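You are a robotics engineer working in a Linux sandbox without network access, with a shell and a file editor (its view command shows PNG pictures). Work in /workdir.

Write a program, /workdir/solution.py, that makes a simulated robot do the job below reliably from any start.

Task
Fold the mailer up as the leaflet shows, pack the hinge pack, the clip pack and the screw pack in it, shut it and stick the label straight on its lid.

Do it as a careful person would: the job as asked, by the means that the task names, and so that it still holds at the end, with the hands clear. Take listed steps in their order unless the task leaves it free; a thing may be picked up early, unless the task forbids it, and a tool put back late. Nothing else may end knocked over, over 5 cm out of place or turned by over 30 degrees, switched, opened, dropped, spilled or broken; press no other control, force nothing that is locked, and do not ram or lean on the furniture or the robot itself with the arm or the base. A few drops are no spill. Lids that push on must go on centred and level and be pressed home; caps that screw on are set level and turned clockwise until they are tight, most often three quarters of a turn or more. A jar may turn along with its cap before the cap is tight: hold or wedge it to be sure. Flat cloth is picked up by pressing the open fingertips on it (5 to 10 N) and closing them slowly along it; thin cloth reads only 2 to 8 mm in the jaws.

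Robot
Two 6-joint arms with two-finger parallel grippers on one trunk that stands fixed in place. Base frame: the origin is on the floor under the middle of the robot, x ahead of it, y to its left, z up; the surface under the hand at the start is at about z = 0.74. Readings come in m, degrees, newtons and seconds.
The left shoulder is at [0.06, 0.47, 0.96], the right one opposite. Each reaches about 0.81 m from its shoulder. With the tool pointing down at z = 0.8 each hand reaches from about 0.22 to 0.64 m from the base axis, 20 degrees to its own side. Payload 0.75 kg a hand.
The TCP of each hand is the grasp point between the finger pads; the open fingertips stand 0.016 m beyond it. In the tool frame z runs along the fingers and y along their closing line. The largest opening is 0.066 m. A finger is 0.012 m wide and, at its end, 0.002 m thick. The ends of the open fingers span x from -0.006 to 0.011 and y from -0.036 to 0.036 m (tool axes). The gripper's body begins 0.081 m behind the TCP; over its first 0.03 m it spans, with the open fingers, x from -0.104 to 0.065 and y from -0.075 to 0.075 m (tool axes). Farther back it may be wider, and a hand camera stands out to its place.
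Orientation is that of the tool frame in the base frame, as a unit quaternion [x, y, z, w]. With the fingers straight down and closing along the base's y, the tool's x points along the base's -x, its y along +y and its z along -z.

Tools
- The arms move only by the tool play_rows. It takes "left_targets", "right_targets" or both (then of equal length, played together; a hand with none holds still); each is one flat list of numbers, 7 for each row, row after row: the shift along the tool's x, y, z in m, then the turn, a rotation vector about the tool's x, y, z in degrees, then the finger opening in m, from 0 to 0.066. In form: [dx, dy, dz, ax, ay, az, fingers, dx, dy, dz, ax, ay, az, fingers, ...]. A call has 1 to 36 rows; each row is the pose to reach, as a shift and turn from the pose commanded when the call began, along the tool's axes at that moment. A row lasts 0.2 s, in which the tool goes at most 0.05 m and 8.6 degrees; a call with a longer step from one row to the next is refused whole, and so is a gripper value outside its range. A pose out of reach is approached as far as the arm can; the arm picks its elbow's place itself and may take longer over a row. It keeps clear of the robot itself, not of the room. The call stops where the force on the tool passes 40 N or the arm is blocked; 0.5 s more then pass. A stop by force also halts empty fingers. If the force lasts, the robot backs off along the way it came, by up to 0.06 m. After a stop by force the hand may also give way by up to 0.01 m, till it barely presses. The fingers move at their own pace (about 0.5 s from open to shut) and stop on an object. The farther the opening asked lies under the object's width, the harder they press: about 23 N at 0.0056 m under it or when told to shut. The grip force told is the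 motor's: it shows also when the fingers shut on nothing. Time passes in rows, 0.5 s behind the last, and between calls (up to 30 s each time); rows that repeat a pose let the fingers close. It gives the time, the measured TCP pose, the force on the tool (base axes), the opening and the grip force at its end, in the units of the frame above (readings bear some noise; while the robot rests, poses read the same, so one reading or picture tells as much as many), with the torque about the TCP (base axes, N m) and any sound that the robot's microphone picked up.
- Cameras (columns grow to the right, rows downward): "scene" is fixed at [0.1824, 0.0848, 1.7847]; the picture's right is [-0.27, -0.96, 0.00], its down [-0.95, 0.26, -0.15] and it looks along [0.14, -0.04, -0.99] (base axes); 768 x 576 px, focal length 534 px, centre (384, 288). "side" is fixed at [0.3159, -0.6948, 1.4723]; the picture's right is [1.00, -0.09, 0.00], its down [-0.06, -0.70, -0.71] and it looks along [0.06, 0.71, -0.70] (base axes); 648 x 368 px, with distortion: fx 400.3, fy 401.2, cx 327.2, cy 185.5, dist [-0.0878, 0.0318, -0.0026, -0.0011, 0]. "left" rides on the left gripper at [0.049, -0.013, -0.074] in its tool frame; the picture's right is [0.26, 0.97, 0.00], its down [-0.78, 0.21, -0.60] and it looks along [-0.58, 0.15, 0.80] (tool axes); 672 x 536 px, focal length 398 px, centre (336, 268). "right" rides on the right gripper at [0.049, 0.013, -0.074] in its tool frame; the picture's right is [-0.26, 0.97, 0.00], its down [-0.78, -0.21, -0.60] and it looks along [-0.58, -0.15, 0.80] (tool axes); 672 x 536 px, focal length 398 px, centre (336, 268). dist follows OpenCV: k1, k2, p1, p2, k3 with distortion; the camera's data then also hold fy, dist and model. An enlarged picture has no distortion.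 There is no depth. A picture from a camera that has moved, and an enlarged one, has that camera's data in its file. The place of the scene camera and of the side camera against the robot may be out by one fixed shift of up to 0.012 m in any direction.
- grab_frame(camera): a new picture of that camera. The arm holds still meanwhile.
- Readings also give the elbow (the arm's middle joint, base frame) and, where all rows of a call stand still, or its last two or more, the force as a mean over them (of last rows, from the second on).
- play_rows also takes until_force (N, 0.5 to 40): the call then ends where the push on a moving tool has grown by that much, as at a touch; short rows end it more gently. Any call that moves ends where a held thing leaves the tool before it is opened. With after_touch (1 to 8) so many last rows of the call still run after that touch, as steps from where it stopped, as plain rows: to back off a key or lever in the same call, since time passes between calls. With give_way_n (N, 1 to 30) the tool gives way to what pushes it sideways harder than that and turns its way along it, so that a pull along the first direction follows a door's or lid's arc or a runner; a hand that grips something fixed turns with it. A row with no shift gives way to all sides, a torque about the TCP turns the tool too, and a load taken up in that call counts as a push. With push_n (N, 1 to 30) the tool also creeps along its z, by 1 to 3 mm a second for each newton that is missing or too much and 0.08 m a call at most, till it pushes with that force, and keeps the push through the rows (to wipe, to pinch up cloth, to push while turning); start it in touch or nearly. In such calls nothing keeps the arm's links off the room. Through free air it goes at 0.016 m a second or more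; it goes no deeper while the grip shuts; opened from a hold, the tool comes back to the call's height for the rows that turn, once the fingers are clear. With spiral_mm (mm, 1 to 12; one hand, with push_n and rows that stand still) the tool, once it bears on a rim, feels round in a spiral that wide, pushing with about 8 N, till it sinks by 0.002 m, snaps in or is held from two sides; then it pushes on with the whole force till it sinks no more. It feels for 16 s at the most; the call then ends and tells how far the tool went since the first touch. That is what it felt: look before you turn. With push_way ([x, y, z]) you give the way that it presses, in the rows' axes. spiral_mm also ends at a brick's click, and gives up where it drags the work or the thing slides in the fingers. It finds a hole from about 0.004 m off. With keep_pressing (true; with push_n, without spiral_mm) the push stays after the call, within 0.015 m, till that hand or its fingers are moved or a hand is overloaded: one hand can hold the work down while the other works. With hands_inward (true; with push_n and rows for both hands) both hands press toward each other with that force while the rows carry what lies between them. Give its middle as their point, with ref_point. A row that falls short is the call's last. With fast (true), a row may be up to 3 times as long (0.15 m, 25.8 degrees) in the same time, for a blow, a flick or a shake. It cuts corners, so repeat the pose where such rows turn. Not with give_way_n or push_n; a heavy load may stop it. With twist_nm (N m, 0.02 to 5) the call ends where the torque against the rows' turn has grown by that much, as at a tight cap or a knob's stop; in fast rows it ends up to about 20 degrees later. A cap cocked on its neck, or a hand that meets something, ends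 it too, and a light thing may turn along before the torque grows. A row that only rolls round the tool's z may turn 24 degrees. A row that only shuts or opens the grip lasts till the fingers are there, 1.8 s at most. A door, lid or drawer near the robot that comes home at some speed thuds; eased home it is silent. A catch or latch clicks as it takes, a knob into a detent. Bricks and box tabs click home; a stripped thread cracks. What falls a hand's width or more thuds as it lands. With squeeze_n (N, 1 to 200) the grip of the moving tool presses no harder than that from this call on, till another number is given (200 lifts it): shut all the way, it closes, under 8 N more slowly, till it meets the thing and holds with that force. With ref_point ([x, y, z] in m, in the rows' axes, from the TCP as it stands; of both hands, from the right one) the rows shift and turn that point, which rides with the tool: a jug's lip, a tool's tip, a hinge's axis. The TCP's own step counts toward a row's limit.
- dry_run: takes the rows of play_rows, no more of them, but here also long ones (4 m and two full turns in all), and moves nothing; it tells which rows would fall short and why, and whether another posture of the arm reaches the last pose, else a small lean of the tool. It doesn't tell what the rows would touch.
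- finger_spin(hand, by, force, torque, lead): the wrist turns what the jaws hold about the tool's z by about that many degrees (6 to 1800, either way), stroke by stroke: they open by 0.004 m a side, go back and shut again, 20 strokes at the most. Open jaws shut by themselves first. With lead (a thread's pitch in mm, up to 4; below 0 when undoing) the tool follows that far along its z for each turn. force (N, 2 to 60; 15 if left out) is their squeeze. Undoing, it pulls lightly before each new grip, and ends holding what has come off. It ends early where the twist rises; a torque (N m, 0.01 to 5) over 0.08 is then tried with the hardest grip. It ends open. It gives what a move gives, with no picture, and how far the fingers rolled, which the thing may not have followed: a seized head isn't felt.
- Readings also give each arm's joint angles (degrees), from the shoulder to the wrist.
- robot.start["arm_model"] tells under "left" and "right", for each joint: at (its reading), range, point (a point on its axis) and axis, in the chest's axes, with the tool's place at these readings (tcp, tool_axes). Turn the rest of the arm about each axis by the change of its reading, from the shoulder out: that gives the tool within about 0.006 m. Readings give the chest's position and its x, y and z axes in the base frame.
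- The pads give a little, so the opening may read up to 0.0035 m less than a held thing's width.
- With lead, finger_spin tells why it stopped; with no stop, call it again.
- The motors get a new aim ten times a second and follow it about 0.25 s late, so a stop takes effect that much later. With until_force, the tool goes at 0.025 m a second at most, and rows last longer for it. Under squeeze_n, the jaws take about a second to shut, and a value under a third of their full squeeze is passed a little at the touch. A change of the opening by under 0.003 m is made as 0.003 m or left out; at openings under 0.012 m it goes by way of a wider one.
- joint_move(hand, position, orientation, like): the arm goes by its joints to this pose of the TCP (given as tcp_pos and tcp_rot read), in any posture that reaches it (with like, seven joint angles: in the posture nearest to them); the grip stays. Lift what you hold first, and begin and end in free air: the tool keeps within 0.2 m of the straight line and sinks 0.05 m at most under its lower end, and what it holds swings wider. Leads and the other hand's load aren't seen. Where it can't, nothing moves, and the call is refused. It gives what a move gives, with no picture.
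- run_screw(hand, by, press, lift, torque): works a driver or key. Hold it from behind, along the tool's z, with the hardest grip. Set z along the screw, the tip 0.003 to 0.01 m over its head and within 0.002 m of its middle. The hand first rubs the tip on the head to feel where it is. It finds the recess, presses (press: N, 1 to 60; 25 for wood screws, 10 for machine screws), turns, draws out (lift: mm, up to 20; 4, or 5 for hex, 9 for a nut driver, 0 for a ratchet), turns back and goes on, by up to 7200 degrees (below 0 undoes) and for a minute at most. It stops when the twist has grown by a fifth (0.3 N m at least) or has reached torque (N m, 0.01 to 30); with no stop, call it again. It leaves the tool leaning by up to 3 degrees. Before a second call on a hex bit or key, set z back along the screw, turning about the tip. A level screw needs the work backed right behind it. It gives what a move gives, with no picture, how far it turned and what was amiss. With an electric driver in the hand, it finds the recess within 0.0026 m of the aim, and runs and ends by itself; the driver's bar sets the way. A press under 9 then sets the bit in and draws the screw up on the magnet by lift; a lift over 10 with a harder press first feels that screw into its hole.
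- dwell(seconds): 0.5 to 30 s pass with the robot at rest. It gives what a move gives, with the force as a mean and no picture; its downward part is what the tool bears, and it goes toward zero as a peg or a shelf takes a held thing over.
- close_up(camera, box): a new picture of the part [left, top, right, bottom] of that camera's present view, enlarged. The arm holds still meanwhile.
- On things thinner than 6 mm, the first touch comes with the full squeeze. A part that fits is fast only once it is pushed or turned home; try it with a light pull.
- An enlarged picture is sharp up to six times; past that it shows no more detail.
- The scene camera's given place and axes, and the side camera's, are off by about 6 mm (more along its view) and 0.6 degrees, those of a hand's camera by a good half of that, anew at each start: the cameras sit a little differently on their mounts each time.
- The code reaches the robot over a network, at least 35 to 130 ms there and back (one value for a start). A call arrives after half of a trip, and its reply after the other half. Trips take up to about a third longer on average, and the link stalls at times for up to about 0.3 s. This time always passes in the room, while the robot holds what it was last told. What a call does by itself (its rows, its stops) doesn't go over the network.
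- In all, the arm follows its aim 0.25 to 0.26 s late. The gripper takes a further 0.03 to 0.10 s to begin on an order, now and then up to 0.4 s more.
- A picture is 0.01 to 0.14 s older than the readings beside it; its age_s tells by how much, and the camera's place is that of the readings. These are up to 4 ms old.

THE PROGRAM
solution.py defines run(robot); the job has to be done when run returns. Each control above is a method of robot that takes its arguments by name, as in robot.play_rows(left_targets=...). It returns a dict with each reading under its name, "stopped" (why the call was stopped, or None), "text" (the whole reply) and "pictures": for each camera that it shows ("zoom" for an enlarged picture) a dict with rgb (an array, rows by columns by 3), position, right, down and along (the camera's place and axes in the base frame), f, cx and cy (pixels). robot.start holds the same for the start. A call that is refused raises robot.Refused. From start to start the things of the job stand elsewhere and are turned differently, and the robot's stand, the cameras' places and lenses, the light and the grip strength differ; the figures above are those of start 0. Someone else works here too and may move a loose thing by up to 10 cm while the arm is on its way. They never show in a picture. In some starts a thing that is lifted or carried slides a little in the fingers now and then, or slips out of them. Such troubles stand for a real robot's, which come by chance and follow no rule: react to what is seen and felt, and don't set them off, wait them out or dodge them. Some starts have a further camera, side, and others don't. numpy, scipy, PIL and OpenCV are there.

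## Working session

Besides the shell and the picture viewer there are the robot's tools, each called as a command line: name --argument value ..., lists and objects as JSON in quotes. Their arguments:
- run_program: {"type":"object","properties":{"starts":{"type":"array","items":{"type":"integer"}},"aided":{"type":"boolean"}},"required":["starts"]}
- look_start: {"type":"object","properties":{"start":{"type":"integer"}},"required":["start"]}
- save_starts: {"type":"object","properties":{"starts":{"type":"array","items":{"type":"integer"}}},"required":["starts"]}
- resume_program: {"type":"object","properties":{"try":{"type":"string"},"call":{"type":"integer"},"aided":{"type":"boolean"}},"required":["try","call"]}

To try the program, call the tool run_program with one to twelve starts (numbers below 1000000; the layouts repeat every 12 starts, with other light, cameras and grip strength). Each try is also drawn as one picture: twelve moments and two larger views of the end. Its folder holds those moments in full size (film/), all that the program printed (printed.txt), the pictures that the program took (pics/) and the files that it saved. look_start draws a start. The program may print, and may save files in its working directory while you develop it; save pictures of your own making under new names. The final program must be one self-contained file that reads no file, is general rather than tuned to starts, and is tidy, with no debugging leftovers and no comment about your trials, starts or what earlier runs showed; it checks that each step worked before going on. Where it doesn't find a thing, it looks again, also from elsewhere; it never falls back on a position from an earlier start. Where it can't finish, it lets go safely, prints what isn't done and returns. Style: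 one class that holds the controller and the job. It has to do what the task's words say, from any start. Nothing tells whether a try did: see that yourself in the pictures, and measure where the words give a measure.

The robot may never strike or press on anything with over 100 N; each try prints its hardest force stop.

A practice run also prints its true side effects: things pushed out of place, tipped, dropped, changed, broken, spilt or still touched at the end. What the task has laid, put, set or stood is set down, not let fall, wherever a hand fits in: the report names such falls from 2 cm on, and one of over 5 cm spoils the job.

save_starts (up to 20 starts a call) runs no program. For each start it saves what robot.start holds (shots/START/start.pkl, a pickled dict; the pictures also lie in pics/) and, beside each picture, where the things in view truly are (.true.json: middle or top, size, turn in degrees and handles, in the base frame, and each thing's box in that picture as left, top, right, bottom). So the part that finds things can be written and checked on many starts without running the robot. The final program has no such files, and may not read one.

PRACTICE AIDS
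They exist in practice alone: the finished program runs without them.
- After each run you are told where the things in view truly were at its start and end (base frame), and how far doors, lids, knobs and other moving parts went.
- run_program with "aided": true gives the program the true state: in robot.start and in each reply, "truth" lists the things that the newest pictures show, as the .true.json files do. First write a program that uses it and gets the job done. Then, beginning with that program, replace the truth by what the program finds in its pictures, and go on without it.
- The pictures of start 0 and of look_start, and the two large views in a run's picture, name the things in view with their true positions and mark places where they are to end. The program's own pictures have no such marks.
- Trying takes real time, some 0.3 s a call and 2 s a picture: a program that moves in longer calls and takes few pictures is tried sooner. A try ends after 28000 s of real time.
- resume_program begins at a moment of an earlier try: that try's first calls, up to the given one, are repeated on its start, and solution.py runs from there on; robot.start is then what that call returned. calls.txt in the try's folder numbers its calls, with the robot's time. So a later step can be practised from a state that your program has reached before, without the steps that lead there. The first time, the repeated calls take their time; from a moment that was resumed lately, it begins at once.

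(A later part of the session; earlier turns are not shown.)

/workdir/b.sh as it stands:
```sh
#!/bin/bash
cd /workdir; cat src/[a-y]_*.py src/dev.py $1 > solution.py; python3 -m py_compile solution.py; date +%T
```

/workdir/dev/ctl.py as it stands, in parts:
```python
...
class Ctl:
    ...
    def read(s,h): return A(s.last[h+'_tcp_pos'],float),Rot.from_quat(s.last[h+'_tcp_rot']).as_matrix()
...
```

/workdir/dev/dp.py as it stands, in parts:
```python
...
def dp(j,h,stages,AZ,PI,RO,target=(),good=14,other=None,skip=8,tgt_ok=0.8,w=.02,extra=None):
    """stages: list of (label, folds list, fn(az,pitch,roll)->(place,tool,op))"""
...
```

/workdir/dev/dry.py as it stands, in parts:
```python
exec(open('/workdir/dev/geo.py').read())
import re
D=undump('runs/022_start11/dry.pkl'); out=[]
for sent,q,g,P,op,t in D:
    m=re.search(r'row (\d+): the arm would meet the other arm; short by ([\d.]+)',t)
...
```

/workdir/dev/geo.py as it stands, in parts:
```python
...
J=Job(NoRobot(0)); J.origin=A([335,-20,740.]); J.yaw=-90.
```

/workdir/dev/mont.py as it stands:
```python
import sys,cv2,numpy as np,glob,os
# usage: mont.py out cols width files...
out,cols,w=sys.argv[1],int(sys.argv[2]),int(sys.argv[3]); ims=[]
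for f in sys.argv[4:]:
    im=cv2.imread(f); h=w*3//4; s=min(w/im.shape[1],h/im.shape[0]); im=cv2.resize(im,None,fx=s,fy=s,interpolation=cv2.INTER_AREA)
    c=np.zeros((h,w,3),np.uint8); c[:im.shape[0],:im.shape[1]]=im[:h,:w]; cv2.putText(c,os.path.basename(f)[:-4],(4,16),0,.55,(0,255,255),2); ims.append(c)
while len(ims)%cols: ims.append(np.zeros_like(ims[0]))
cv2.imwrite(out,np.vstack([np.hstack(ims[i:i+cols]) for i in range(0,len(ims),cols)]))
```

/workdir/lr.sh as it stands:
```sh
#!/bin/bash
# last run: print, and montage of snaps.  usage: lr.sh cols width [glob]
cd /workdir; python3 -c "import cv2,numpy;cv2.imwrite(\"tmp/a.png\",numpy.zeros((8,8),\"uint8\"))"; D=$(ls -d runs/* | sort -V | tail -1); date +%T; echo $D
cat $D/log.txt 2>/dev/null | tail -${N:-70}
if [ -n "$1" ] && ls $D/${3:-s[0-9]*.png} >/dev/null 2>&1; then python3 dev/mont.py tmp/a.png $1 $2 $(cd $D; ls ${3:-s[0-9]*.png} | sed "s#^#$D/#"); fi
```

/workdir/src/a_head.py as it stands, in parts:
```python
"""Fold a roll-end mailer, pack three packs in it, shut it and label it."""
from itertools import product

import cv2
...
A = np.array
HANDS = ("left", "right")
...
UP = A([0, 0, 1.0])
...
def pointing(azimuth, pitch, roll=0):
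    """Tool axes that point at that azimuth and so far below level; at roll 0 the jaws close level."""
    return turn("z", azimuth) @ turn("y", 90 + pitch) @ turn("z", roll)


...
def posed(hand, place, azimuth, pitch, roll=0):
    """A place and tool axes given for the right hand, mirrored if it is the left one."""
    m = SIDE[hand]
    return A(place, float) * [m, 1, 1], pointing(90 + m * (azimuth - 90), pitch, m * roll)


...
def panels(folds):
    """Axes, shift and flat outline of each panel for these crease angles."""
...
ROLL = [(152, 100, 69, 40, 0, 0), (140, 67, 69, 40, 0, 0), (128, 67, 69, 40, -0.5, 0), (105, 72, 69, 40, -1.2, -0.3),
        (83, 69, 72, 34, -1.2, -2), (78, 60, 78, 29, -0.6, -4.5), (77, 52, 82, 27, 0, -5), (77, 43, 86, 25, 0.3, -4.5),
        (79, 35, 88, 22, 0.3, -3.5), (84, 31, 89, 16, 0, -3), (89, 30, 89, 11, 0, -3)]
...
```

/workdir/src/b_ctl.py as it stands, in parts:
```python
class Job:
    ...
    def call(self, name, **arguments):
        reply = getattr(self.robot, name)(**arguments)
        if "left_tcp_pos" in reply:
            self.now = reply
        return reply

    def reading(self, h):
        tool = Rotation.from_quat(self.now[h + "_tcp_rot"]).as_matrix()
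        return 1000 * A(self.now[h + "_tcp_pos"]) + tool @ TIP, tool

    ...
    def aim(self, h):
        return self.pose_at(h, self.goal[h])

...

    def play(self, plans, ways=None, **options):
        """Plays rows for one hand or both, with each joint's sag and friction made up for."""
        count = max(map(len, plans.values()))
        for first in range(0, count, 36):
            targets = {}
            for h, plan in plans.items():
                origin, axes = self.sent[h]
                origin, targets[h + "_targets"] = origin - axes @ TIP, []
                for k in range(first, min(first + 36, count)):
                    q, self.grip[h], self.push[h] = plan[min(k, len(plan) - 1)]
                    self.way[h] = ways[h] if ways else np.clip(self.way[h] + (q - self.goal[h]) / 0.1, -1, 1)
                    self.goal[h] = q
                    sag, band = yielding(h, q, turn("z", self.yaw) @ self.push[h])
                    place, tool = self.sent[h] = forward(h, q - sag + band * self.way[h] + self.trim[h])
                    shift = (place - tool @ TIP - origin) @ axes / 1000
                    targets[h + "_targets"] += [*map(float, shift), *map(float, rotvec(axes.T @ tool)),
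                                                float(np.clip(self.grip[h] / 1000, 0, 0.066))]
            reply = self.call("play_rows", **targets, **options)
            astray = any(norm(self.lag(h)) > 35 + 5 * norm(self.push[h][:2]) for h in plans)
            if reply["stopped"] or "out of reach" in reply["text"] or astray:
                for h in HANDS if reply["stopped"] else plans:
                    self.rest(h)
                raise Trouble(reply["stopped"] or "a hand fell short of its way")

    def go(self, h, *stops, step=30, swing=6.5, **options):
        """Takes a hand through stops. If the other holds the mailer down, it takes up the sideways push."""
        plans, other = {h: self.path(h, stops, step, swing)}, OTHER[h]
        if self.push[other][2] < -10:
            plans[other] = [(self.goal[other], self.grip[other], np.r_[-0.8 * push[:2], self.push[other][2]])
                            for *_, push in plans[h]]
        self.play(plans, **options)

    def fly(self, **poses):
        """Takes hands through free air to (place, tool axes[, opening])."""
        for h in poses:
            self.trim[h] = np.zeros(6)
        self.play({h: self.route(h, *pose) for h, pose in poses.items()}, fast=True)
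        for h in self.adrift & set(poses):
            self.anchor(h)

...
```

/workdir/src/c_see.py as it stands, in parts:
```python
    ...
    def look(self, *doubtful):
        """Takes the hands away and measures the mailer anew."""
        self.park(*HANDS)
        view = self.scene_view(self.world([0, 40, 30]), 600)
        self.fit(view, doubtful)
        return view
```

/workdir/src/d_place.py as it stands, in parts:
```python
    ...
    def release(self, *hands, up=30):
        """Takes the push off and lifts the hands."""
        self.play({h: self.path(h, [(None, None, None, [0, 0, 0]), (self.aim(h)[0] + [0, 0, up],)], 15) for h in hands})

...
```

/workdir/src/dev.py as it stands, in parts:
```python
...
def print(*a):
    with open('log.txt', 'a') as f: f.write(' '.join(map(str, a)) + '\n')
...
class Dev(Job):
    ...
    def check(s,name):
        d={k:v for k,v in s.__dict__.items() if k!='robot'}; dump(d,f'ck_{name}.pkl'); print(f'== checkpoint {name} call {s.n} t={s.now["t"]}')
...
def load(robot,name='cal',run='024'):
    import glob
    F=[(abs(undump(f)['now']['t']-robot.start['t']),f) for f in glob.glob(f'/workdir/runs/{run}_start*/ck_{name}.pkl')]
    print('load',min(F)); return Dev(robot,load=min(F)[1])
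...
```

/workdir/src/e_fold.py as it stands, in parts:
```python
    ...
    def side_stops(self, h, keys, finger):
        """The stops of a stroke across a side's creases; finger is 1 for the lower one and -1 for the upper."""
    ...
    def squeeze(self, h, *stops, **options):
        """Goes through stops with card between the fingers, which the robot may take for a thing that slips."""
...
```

```bash
cd /workdir && N=100 ./lr.sh 3 640
```

```text
09:03:50
runs/054_start4
load (0.0, '/workdir/runs/053_start4/ck_raised.pkl')
   316 t=486.5 l p=[-88.3 -19.2  41.7] e=[ 1.2 -2.3 -0.5] F=[-0.3  0.  -4.5] op=27 | r p=[ 82.4 -16.4   1.3] e=[ 2.4 -2.4 -1.7] F=[  0.2  -0.  -18. ] op=0
   317 t=487.5 l p=[-87.5 -19.3  35. ] e=[ 2.5 -2.3  0.4] F=[-0.3  0.  -3.5] op=22 | r p=[ 82.5 -16.4   1.4] e=[ 2.5 -2.4 -1.6] F=[  0.2  -0.  -18. ] op=0
  ##  box [-3.  2.  1.] 0 tilt 0  fw=81 Lbe=89 Lfe=89 Liw=79 Low=88 Lwt=74 Rbe=-1 Rfe=-1
STOP 319 stopped in row 2 (left hand): the held thing left the tool; the commanded pose is now the measured one
   319 t=489.1 l p=[-90.4 -19.5  33. ] e=[0. 0. 0.] F=[0. 0. 0.] op=15 | r p=[ 82.5 -16.3   1.8] e=[0. 0. 0.] F=[0. 0. 0.] op=0
  ##  box [-3.  2.  1.] 0 tilt 0  fw=81 Lbe=89 Lfe=89 Liw=96 Low=89 Lwt=72 Rbe=-1 Rfe=-1
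STOP 321 stopped in row 2 (left hand): the held thing left the tool; the commanded pose is now the measured one
   321 t=490.5 l p=[-92.5 -17.1  33.3] e=[0. 0. 0.] F=[0. 0. 0.] op=12
  ##  box [-3.  4.  1.] -1 tilt 0  fw=81 Lbe=90 Lfe=90 Liw=105 Low=90 Lwt=69 Rbe=-1 Rfe=-1
  ## rolled box [-3.  4.  2.] -1 tilt 0  fw=81 Lbe=90 Lfe=90 Liw=105 Low=90 Lwt=69 Rbe=-1 Rfe=-1
   324 t=492.0 l p=[-92.7 -16.5  34.4] e=[-0.2  0.6  1.1] F=[0. 0. 0.] op=9
  ##  box [-3.  4.  2.] -1 tilt 0  fw=82 Lbe=90 Lfe=90 Liw=110 Low=90 Lwt=69 Rbe=-1 Rfe=-1
   326 t=492.8 l p=[-92.6 -16.4  34.6] e=[-0.1  0.7  1.3] F=[0. 0. 0.] op=9
  ##  box [-3.  4.  2.] -1 tilt 0  fw=82 Lbe=90 Lfe=90 Liw=112 Low=90 Lwt=68 Rbe=-1 Rfe=-1
   328 t=493.6 l p=[-92.3 -16.4  34.8] e=[0.2 0.7 1.5] F=[0. 0. 0.] op=9
  ##  box [-3.  5.  2.] -1 tilt 1  fw=82 Lbe=90 Lfe=90 Liw=112 Low=90 Lwt=68 Rbe=-1 Rfe=-1
  ## pinched box [-3.  5.  2.] -1 tilt 1  fw=82 Lbe=90 Lfe=90 Liw=112 Low=90 Lwt=68 Rbe=-1 Rfe=-1
   331 t=495.4 l p=[-89.2 -14.7 103.8] e=[ 3.3  2.3 10.5] F=[0. 0. 0.] op=30
  ## look box [-5.  2.  1.] 1 tilt 0  Liw=62 Llidwing=11 Lwt=40 Rbe=-1 Rfe=-1 Row=1
     fit 0.981 [386.5 -15.3] -93.2 front=83 back=81 frontEL=88 backEL=88 wingL=13(11) outerL=90 topL=90(40) innerL=90(62)
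== checkpoint left call 337 t=501.4
```

View /workdir/tmp/a.png

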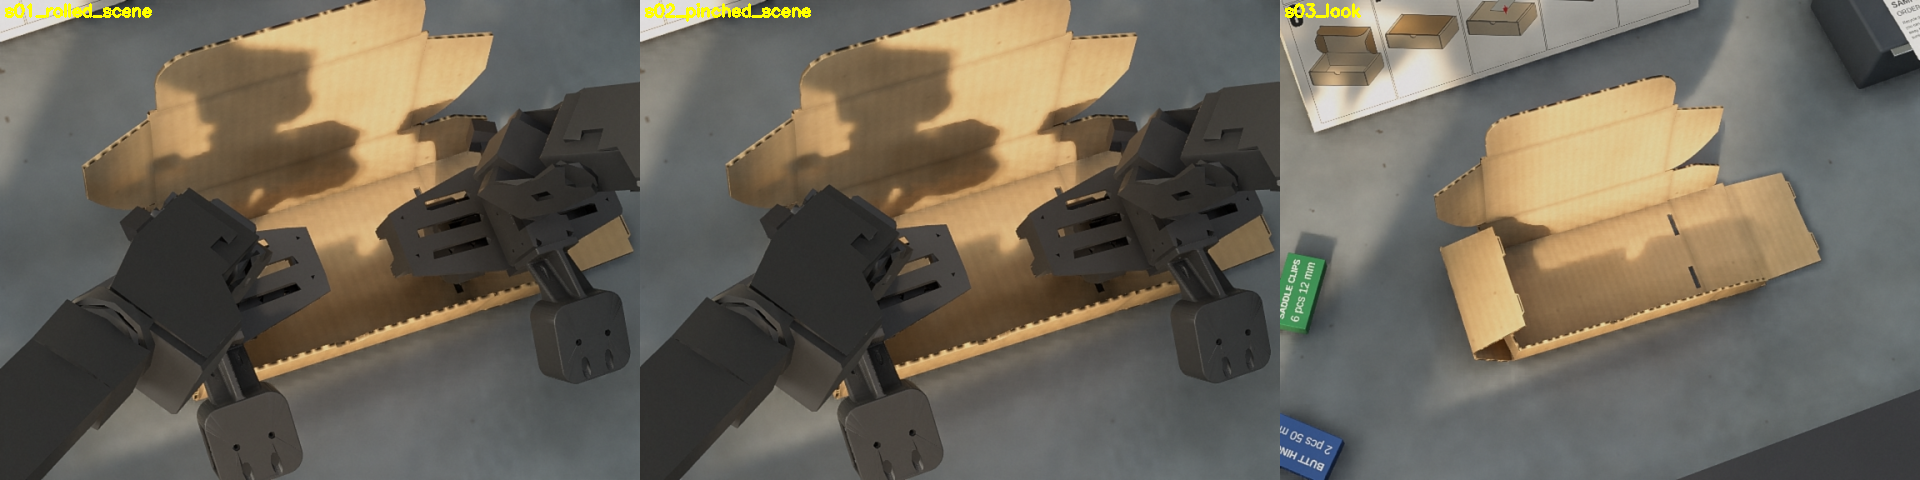

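```bash
cd /workdir && cat > dev/e23.py <<'E'
def main(robot):
    j=load(robot,'raised','053'); s=self=j; h='left'
    j.trace=1
    stops = self.side_stops(h, ROLL, -1)
    self.fly(**{h: stops[0][:3]})
    self.go(h, *stops[1:8], step=7)
    self.squeeze(h, *stops[8:], step=4)
    self.squeeze(h, (None, None, 0, -3*UP), (None,), squeeze_n=8)
    for f in (6,10,14,18,22):
        self.squeeze(h, (None, None, None, -f*UP))
    self.go(h, (None, None, 30, 0 * UP), (None,), (self.aim(h)[0] + 60 * UP,))
    j.trace=0
    j.release('right',up=80); j.folds.update({(k,-1):90 for k in('outer','top','inner')})
    j.look(); j.check('left')
E
./b.sh dev/e23.py
```

```text
09:04:19
```

resume_program --try "053_start4" --call 314 --aided true

```text
start 4: the program ran to its end; ended at 506 s after 29 calls; force stops 0; side effects: none; picture: runs/055_start4/film.png
truly, at the start (base frame, m): mailer middle [0.445, 0.052, 0.741], turned 132.0 degrees; hinge pack middle [0.326, 0.297, 0.748], turned 48.0 degrees; mailer inside top [0.442, 0.049, 0.743], turned 132.0 degrees; clip pack middle [0.466, 0.257, 0.748], turned -32.0 degrees; screw pack middle [0.52, 0.369, 0.748], turned -151.0 degrees; label middle [0.499, -0.4, 0.815], turned -89.0 degrees; mailer right inner wall middle [0.32, 0.191, 0.741], turned to 0.0 degrees (shut 90.0, open 0.0); mailer right wall top middle [0.34, 0.169, 0.741], turned to 0.0 degrees (shut 90.0, open 0.0); mailer lid middle [0.324, -0.056, 0.741], turned to -0.0 degrees (shut 90.0, open 0.0); mailer right outer wall middle [0.361, 0.146, 0.741], turned to -0.0 degrees (shut 90.0, open 0.0); mailer back wall middle [0.384, -0.002, 0.741], turned to -0.0 degrees (shut 90.0, open 0.0); mailer right front ear middle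 [0.425, 0.194, 0.741], turned to -0.0 degrees (shut 90.0, open 0.0); mailer left lid wing middle [0.395, -0.136, 0.741], turned to 0.0 degrees (shut 90.0, open 0.0); mailer tuck flap middle [0.268, -0.107, 0.741], turned to -0.0 degrees (shut 90.0, open 0.0); mailer left back ear middle [0.464, -0.09, 0.741], turned to 0.0 degrees (shut 90.0, open 0.0); mailer right lid wing middle [0.252, 0.023, 0.741], turned to 0.0 degrees (shut 90.0, open 0.0)
truly, at the end (base frame, m): mailer middle [0.391, -0.006, 0.741], turned -93.0 degrees; hinge pack middle [0.326, 0.297, 0.748], turned 48.0 degrees; mailer inside top [0.395, -0.007, 0.743], turned -93.0 degrees; clip pack middle [0.466, 0.257, 0.748], turned -32.0 degrees; screw pack middle [0.52, 0.369, 0.748], turned -151.0 degrees; label middle [0.499, -0.4, 0.815], turned -89.0 degrees; label feeder middle [0.539, -0.399, 0.777], turned -89.0 degrees; mailer right inner wall middle [0.38, -0.193, 0.743], turned to 0.1 degrees (shut 90.0, open 0.0); mailer right wall top middle [0.382, -0.163, 0.742], turned to 1.3 degrees (shut 90.0, open 0.0); mailer right lid wing middle [0.454, -0.117, 0.849], turned to 0.1 degrees (shut 90.0, open 0.0); mailer right front ear middle [0.326, -0.122, 0.767], turned to -0.9 degrees (shut 90.0, open 0.0); mailer left wall top middle [0.398, 0.126, 0.788], turned to 39.7 degrees (shut 90.0, open 0.0); mailer left inner wall middle [0.397, 0.101, 0.802], turned to 64.6 degrees (shut 90.0, open 0.0); mailer right outer wall middle [0.383, -0.132, 0.742], turned to 0.8 degrees (shut 90.0, open 0.0); mailer right back ear middle [0.442, -0.128, 0.767], turned to -1.2 degrees (shut 90.0, open 0.0); mailer left lid wing middle [0.462, 0.096, 0.849], turned to 11.3 degrees (shut 90.0, open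 0.0)
truly, parts that move: mailer right inner wall turns from 90 (shut) to 0 (open) degrees: 0 at the start, 0 to 0.1 on the way, 0.1 at the end; mailer right wall top turns from 90 (shut) to 0 (open) degrees: 0 at the start, 0 to 1.3 on the way, 1.3 at the end; mailer lid turns from 90 (shut) to 0 (open) degrees: -0 at the start, -0 to 0.9 on the way, 0.9 at the end; mailer right outer wall turns from 90 (shut) to 0 (open) degrees: -0 at the start, -0 to 0.8 on the way, 0.8 at the end; mailer back wall turns from 90 (shut) to 0 (open) degrees: -0 at the start, -0 to -0 on the way, -0 at the end; mailer right front ear turns from 90 (shut) to 0 (open) degrees: -0 at the start, -1 to -0 on the way, -0.9 at the end; mailer left lid wing turns from 90 (shut) to 0 (open) degrees: 0 at the start, 0 to 11.3 on the way, 11.3 at the end; mailer tuck flap turns from 90 (shut) to 0 (open) degrees: -0 at the start, -0 to -0 on the way, -0 at the end
```

```bash
cd /workdir && N=100 ./lr.sh 3 640
```

```text
09:05:17
runs/055_start4
load (0.0, '/workdir/runs/053_start4/ck_raised.pkl')
   316 t=486.5 l p=[-88.9 -19.   42. ] e=[ 0.6 -2.1 -0.2] F=[-0.3  0.  -4.5] op=27 | r p=[ 82.4 -16.4   1.4] e=[ 2.4 -2.4 -1.6] F=[  0.2  -0.  -18. ] op=0
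   317 t=487.5 l p=[-87.5 -19.4  34.7] e=[ 2.5 -2.4  0.1] F=[-0.3  0.  -3.5] op=22 | r p=[ 82.4 -16.3   1.4] e=[ 2.4 -2.3 -1.6] F=[  0.2  -0.  -18. ] op=0
  ##  box [-3.  2.  1.] 0 tilt 0  fw=81 Lbe=89 Lfe=89 Liw=79 Low=88 Lwt=74 Rbe=-1 Rfe=-1
STOP 319 stopped in row 2 (left hand): the held thing left the tool; the commanded pose is now the measured one
   319 t=489.1 l p=[-90.3 -19.3  32.6] e=[0. 0. 0.] F=[0. 0. 0.] op=15 | r p=[ 82.5 -16.3   1.7] e=[0. 0. 0.] F=[0. 0. 0.] op=0
  ##  box [-3.  2.  1.] 0 tilt 0  fw=81 Lbe=89 Liw=96 Low=89 Lwt=72 Rbe=-1 Rfe=-1
STOP 321 stopped in row 2 (left hand): the held thing left the tool; the commanded pose is now the measured one
   321 t=491.0 l p=[-91.6 -16.1  32.7] e=[0. 0. 0.] F=[0. 0. 0.] op=12
  ##  box [-3.  5.  1.] -1 tilt 0  fw=81 Lbe=89 Liw=105 Low=89 Lwt=69 Rbe=-1 Rfe=-1
   323 t=491.9 l p=[-92.2 -16.4  32.5] e=[-0.6 -0.4 -0.2] F=[ 0.  0. -3.] op=10
  ##  box [-2.  4.  2.] -1 tilt 0  fw=82 Lbe=90 Liw=109 Low=90 Lwt=69 Rbe=-1 Rfe=-1
   325 t=492.7 l p=[-92.1 -16.3  32.7] e=[-0.5 -0.3 -0. ] F=[ 0.  0. -3.] op=10
  ##  box [-2.  4.  2.] -1 tilt 0  fw=82 Lbe=90 Liw=110 Low=90 Lwt=69 Rbe=-1 Rfe=-1
   327 t=493.6 l p=[-91.5 -17.2  33. ] e=[ 0.1 -1.1  0.3] F=[ 0.  0. -6.] op=10
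  ##  box [-2.  4.  2.] 0 tilt 0  fw=82 Lbe=90 Liw=110 Low=90 Lwt=69 Rbe=-1 Rfe=-1
   329 t=494.4 l p=[-91.1 -17.6  33. ] e=[ 0.5 -1.5  0.2] F=[  0.   0. -10.] op=10
  ##  box [-2.  4.  2.] 0 tilt 0  fw=82 Lbe=90 Liw=110 Llidwing=11 Low=90 Lwt=69 Rbe=-1 Rfe=-1
   331 t=495.2 l p=[-90.7 -18.9  32.7] e=[ 0.9 -2.8 -0.1] F=[  0.   0. -14.] op=9
  ##  box [-1.  4.  2.] 0 tilt 0  fw=82 Lbe=90 Liw=111 Llidwing=11 Low=90 Lwt=69 Rbe=-1 Rfe=-1
   333 t=496.1 l p=[-91.  -19.1  32.7] e=[ 0.6 -3.  -0.1] F=[  0.   0. -18.] op=8
  ##  box [-1.  3.  2.] 1 tilt 0  fw=82 Lbe=90 Liw=111 Llidwing=11 Low=90 Lwt=69 Rbe=-1 Rfe=-1
   335 t=496.9 l p=[-91.  -19.1  32.7] e=[ 0.6 -3.  -0.1] F=[  0.   0. -22.] op=8
  ##  box [-1.  4.  2.] 1 tilt 0  fw=82 Lbe=90 Liw=112 Llidwing=11 Low=90 Lwt=68 Rbe=-1 Rfe=-1
   337 t=499.4 l p=[-88.8 -13.7 102. ] e=[2.8 2.4 9.3] F=[0. 0. 0.] op=29
  ## look box [-6.  3.  1.] 1 tilt 0  Liw=65 Llidwing=11 Lwt=40 Rbe=-1 Rfe=-1 Row=1 Rwt=1
     fit 0.984 [387.8 -11.6] -93.9 front=83 back=81 frontEL=88 backEL=88 wingL=13(11) outerL=90 topL=90(40) innerL=90(65)
== checkpoint left call 343 t=505.5
```

```bash
cd /workdir && python3 - <<'E'
p='src/b_ctl.py'; s=open(p).read()
s=s.replace('''            reply = self.call("play_rows", **targets, **options)
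            astray''','''            reply = self.call("play_rows", **targets, **options)
            if "held thing" in (reply["stopped"] or "") and resume:
                # Card that yields between the fingers is taken for a thing that slips: go on from there.
                done = first + int(re.search(r"row (\\d+)", reply["stopped"])[1]) - 1
                self.sent, self.adrift = {h: self.reading(h) for h in HANDS}, set(HANDS)
                rest = {h: plans.get(h, [])[done:] or [(self.goal[h], self.grip[h], self.push[h])] for h in HANDS}
                return self.play(rest, resume=resume - 1, **options)
            astray''').replace('def play(self, plans, ways=None, **options):','def play(self, plans, ways=None, resume=6, **options):')
open(p,'w').write(s)
p='src/a_head.py'; s=open(p).read()
s=s.replace('from itertools import product\n','import re\nfrom itertools import product\n')
open(p,'w').write(s)
E
cat > dev/e23.py <<'E'
def main(robot):
    j=load(robot,'raised','053'); s=self=j; h='left'
    j.trace=1
    R=ROLL[:7]+[(78,44,86,25,0.3,-5),(80,36,88,20,0.3,-6),(84,30,89,15,0,-8),(87,26,89,12,0,-10),(89,22,89,9,0,-12),(89,19,89,0,0,-14)]
    stops = self.side_stops(h, R, -1)
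    self.fly(**{h: stops[0][:3]})
    self.go(h, *stops[1:8], step=7); self.ang()
    for st in stops[8:]:
        self.go(h, st, step=3, squeeze_n=4); self.ang()
    self.go(h, (None, None, 30, 0 * UP), (None,), (self.aim(h)[0] + 60 * UP,))
    j.trace=0
    j.release('right',up=80); j.folds.update({(k,-1):90 for k in('outer','top','inner')})
    j.look(); j.check('left')
E
./b.sh dev/e23.py
```

```text
09:05:53
```

resume_program --try "053_start4" --call 314 --aided true

```text
start 4: the program ran to its end; ended at 503 s after 21 calls; force stops 0; side effects: none; picture: runs/056_start4/film.png
truly, at the start (base frame, m): mailer middle [0.445, 0.052, 0.741], turned 132.0 degrees; hinge pack middle [0.326, 0.297, 0.748], turned 48.0 degrees; mailer inside top [0.442, 0.049, 0.743], turned 132.0 degrees; clip pack middle [0.466, 0.257, 0.748], turned -32.0 degrees; screw pack middle [0.52, 0.369, 0.748], turned -151.0 degrees; label middle [0.499, -0.4, 0.815], turned -89.0 degrees; mailer right inner wall middle [0.32, 0.191, 0.741], turned to 0.0 degrees (shut 90.0, open 0.0); mailer right wall top middle [0.34, 0.169, 0.741], turned to 0.0 degrees (shut 90.0, open 0.0); mailer lid middle [0.324, -0.056, 0.741], turned to -0.0 degrees (shut 90.0, open 0.0); mailer right outer wall middle [0.361, 0.146, 0.741], turned to -0.0 degrees (shut 90.0, open 0.0); mailer back wall middle [0.384, -0.002, 0.741], turned to -0.0 degrees (shut 90.0, open 0.0); mailer right front ear middle [0.425, 0.194, 0.741], turned to -0.0 degrees (shut 90.0, open 0.0); mailer left lid wing middle [0.395, -0.136, 0.741], turned to 0.0 degrees (shut 90.0, open 0.0); mailer tuck flap middle [0.268, -0.107, 0.741], turned to -0.0 degrees (shut 90.0, open 0.0); mailer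 left back ear middle [0.464, -0.09, 0.741], turned to 0.0 degrees (shut 90.0, open 0.0); mailer right lid wing middle [0.252, 0.023, 0.741], turned to 0.0 degrees (shut 90.0, open 0.0)
truly, at the end (base frame, m): mailer middle [0.387, -0.012, 0.741], turned -91.0 degrees; hinge pack middle [0.326, 0.297, 0.748], turned 48.0 degrees; mailer inside top [0.391, -0.012, 0.743], turned -91.0 degrees; clip pack middle [0.466, 0.257, 0.748], turned -32.0 degrees; screw pack middle [0.52, 0.369, 0.748], turned -151.0 degrees; label middle [0.499, -0.4, 0.815], turned -89.0 degrees; label feeder middle [0.539, -0.399, 0.777], turned -89.0 degrees; mailer right inner wall middle [0.383, -0.199, 0.743], turned to 0.0 degrees (shut 90.0, open 0.0); mailer right wall top middle [0.383, -0.169, 0.742], turned to -0.0 degrees (shut 90.0, open 0.0); mailer right lid wing middle [0.454, -0.121, 0.849], turned to 0.1 degrees (shut 90.0, open 0.0); mailer right front ear middle [0.326, -0.129, 0.767], turned to -1.0 degrees (shut 90.0, open 0.0); mailer left wall top middle [0.39, 0.121, 0.788], turned to 40.0 degrees (shut 90.0, open 0.0); mailer right outer wall middle [0.384, -0.138, 0.742], turned to 0.9 degrees (shut 90.0, open 0.0); mailer left inner wall middle [0.389, 0.097, 0.804], turned to 59.3 degrees (shut 90.0, open 0.0); mailer right back ear middle [0.443, -0.132, 0.767], turned to -1.2 degrees (shut 90.0, open 0.0); mailer left lid wing middle [0.455, 0.093, 0.849], turned to 11.3 degrees (shut 90.0, open 0.0)
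truly, parts that move: mailer right inner wall turns from 90 (shut) to 0 (open) degrees: 0 at the start, 0 to 0 on the way, 0 at the end; mailer right wall top turns from 90 (shut) to 0 (open) degrees: 0 at the start, 0 to 0 on the way, -0 at the end; mailer lid turns from 90 (shut) to 0 (open) degrees: -0 at the start, -0 to 1.3 on the way, 1.3 at the end; mailer right outer wall turns from 90 (shut) to 0 (open) degrees: -0 at the start, -0 to 0.9 on the way, 0.9 at the end; mailer back wall turns from 90 (shut) to 0 (open) degrees: -0 at the start, -0 to -0 on the way, -0 at the end; mailer right front ear turns from 90 (shut) to 0 (open) degrees: -0 at the start, -1 to -0 on the way, -1 at the end; mailer left lid wing turns from 90 (shut) to 0 (open) degrees: 0 at the start, 0 to 11.3 on the way, 11.3 at the end; mailer tuck flap turns from 90 (shut) to 0 (open) degrees: -0 at the start, -0 to -0 on the way, -0 at the end
```

```bash
cd /workdir && N=100 ./lr.sh 3 640
```

```text
09:06:51
runs/056_start4
load (0.0, '/workdir/runs/053_start4/ck_raised.pkl')
   316 t=486.5 l p=[-89.7 -19.3  42.5] e=[ 0.7 -2.4 -0.6] F=[-0.3  0.  -5. ] op=27 | r p=[ 82.4 -16.4   1.4] e=[ 2.4 -2.4 -1.6] F=[  0.2  -0.  -18. ] op=0
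  ##  box [-3.  2.  1.] 0 tilt 0  fw=81 Lbe=89 Lfe=89 Liw=64 Llidwing=11 Low=88 Lwt=76 Rbe=-1 Rfe=-1
   318 t=487.8 l p=[-88.9 -19.3  35.6] e=[ 1.1 -2.4 -0. ] F=[-0.3  0.  -6. ] op=18 | r p=[ 82.4 -16.4   1.4] e=[ 2.4 -2.4 -1.6] F=[  0.2  -0.  -18. ] op=0
  ##  box [-3.  2.  1.] 0 tilt 0  fw=81 Lbe=89 Liw=85 Low=88 Lwt=74 Rbe=-1 Rfe=-1
STOP 320 stopped in row 2 (left hand): the held thing left the tool; the commanded pose is now the measured one
   321 t=490.3 l p=[-90.3 -21.8  25.9] e=[ 1.2 -4.8 -4. ] F=[ 0.  0. -8.] op=15 | r p=[ 82.4 -16.5   1.6] e=[ 2.4 -2.5 -1.4] F=[ -0.  -0. -18.] op=0
   321 t=490.3 l p=[-90.3 -21.8  25.9] e=[ 1.2 -4.8 -4. ] F=[ 0.  0. -8.] op=15 | r p=[ 82.4 -16.5   1.6] e=[ 2.4 -2.5 -1.4] F=[ -0.  -0. -18.] op=0
  ##  box [-3.  2.  2.] 0 tilt 0  fw=81 Lbe=89 Liw=99 Low=89 Lwt=71 Rbe=-1 Rfe=-1
   323 t=491.4 l p=[-91.  -21.8  25.9] e=[ 2.  -4.8 -0. ] F=[  0.   0. -10.] op=12 | r p=[ 82.5 -16.4   1.5] e=[ 2.5 -2.4 -1.5] F=[ -0.  -0. -18.] op=0
  ##  box [-3.  2.  1.] 0 tilt 0  fw=81 Lbe=90 Liw=103 Low=89 Lwt=71 Rbe=-1 Rfe=-1
   325 t=492.4 l p=[-90.9 -21.6  24.9] e=[ 2.6 -4.6  3. ] F=[  0.   0. -12.] op=13 | r p=[ 82.5 -16.4   1.5] e=[ 2.5 -2.4 -1.5] F=[ -0.  -0. -18.] op=0
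  ##  box [-3.  2.  1.] 0 tilt 0  fw=82 Lbe=90 Liw=103 Low=89 Lwt=71 Rbe=-1 Rfe=-1
   327 t=494.0 l p=[-91.1 -22.5  15.1] e=[-2.1 -5.5 -3.9] F=[  0.   0. -14.] op=12 | r p=[ 82.5 -16.5   1.5] e=[ 2.5 -2.5 -1.5] F=[ -0.  -0. -18.] op=0
  ##  box [-3.  2.  1.] 0 tilt 0  fw=82 Lbe=90 Liw=107 Low=90 Lwt=69 Rbe=-1 Rfe=-1
   329 t=496.0 l p=[-83.1 -16.8  90. ] e=[ 5.9  0.2 11. ] F=[0. 0. 0.] op=30 | r p=[ 82.9 -16.7   1.5] e=[ 2.9 -2.7 -1.5] F=[ -0.  -0. -18.] op=0
  ## look box [-6.  3.  1.] 1 tilt 0  Liw=59 Llidwing=11 Lwt=40 Rbe=-1 Rfe=-1 Row=1
     fit 0.984 [384.  -17.4] -91.9 front=83 back=81 frontEL=88 backEL=88 wingL=13(11) outerL=90 topL=90(40) innerL=90(59)
== checkpoint left call 335 t=502.8
```

```bash
cd /workdir; cat > tmp/s3.py <<'E'
exec(open('/workdir/dev/dp.py').read())
h='left'; m=-1
J.origin=A([380,-15,740.])
base={'front':88,'back':80,('wing',-1):13}
other=(A([202, -10, 6.0]), pointing(180, 84, 180), 66)
name='back'
for x,y in ((75,122),(60,122),(75,100)):
  def mk(a):
    F={**base,name:a}
    def fn(az,pt,ro):
        p,t=posed(h,(x,y,-3),az,pt,ro); ax,sh,_=panels(F)[name]
        return ax@p+sh,t,0
    return (a,[F],fn)
  AZ=range(190,250,10); PI=range(15,70,10); RO=[-20,0,20,45,70,95,120]
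  print(name,x,y)
  dp(J,h,[mk(a) for a in (70,95,125,152)],AZ,PI,RO,target=(name,'lid','wingL','backEL'),good=13,skip=8,other=other,w=.1,tgt_ok=1.5)
E
time python3 tmp/s3.py
```

```text
back 75 122
cost 43.3
   70 (210, 25, 120) 39.7 [26. 63. 57. 66. 81.  1.] {'back': (12.6, 'f+9'), 'lid': (-1.1, 'f-9'), 'backEL': (15.8, 'f+12'), 'wingL': (-0.6, 'f+9'), 'leaflet': (14.4, 'd405'), 'packs': (15.1, 'rail')}
   95 (220, 35, 120) 0.0 [29. 59. 56. 54. 84.  3.] {'back': (14.8, 'f+9'), 'lid': (2.0, 'f+9'), 'backEL': (19.0, 'f+12'), 'wingL': (2.0, 'f+9')}
   125 (230, 35, 120) 0.0 [32. 61. 55. 51. 89. -1.] {'back': (12.2, 'f+9'), 'lid': (5.8, 'f+9'), 'backEL': (17.6, 'f+12'), 'wingL': (5.8, 'f+9')}
   152 (230, 35, 120) 0.0 [33. 59. 63. 52. 84. -6.] {'back': (6.8, 'f+9'), 'lid': (6.7, 'f+9'), 'backEL': (13.3, 'f+18'), 'wingL': (6.7, 'f+9')}
back 60 122
cost 50.8
   70 (210, 35, 45) 48.1 [ 29.  60.  55.  57.  76. -67.] {'back': (13.8, 'f-9'), 'lid': (-1.5, 'f-9'), 'tuck': (12.1, 'd405'), 'wingL': (-1.5, 'f-30')}
   95 (220, 35, 45) 0.0 [ 31.  61.  52.  54.  84. -69.] {'back': (14.0, 'f+9'), 'lid': (1.6, 'f-9'), 'wingL': (5.0, 'f-27')}
   125 (230, 35, 45) 0.0 [ 33.  62.  51.  52.  89. -74.] {'back': (10.8, 'f+9'), 'lid': (5.8, 'f-9'), 'wingL': (14.0, 'f-18')}
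   152 (230, 35, 45) 0.0 [ 35.  61.  60.  53.  84. -78.] {'back': (6.5, 'f+9'), 'lid': (5.4, 'f+9'), 'wingL': (15.6, 'f-15')}
back 75 100
cost 70.2
   70 (200, 35, 120) 59.2 [28. 54. 73. 64. 64.  1.] {'back': (-0.0, 'f-9'), 'lid': (-0.1, 'f-9'), 'tuck': (18.1, 'rail'), 'backEL': (0.2, 'f+24'), 'wingL': (-1.5, 'f-84'), 'packs': (15.6, 'rail')}
   95 (220, 35, 120) 0.0 [29. 62. 54. 54. 83.  2.] {'back': (2.0, 'f+9'), 'lid': (2.9, 'f-9'), 'backEL': (4.7, 'f+15'), 'wingL': (4.4, 'f+12')}
   125 (230, 45, 120) 0.0 [34. 60. 54. 43. 84.  2.] {'back': (6.1, 'f+9'), 'lid': (7.4, 'f+9'), 'backEL': (10.0, 'f+12'), 'wingL': (8.7, 'f+9')}
   152 (230, 45, 120) 0.0 [35. 59. 60. 44. 80. -1.] {'back': (7.6, 'f+9'), 'lid': (9.9, 'f+9'), 'backEL': (11.3, 'f+9'), 'wingL': (11.2, 'f+9')}
real	0m23.432s
user	0m23.437s
sys	0m0.092s
```

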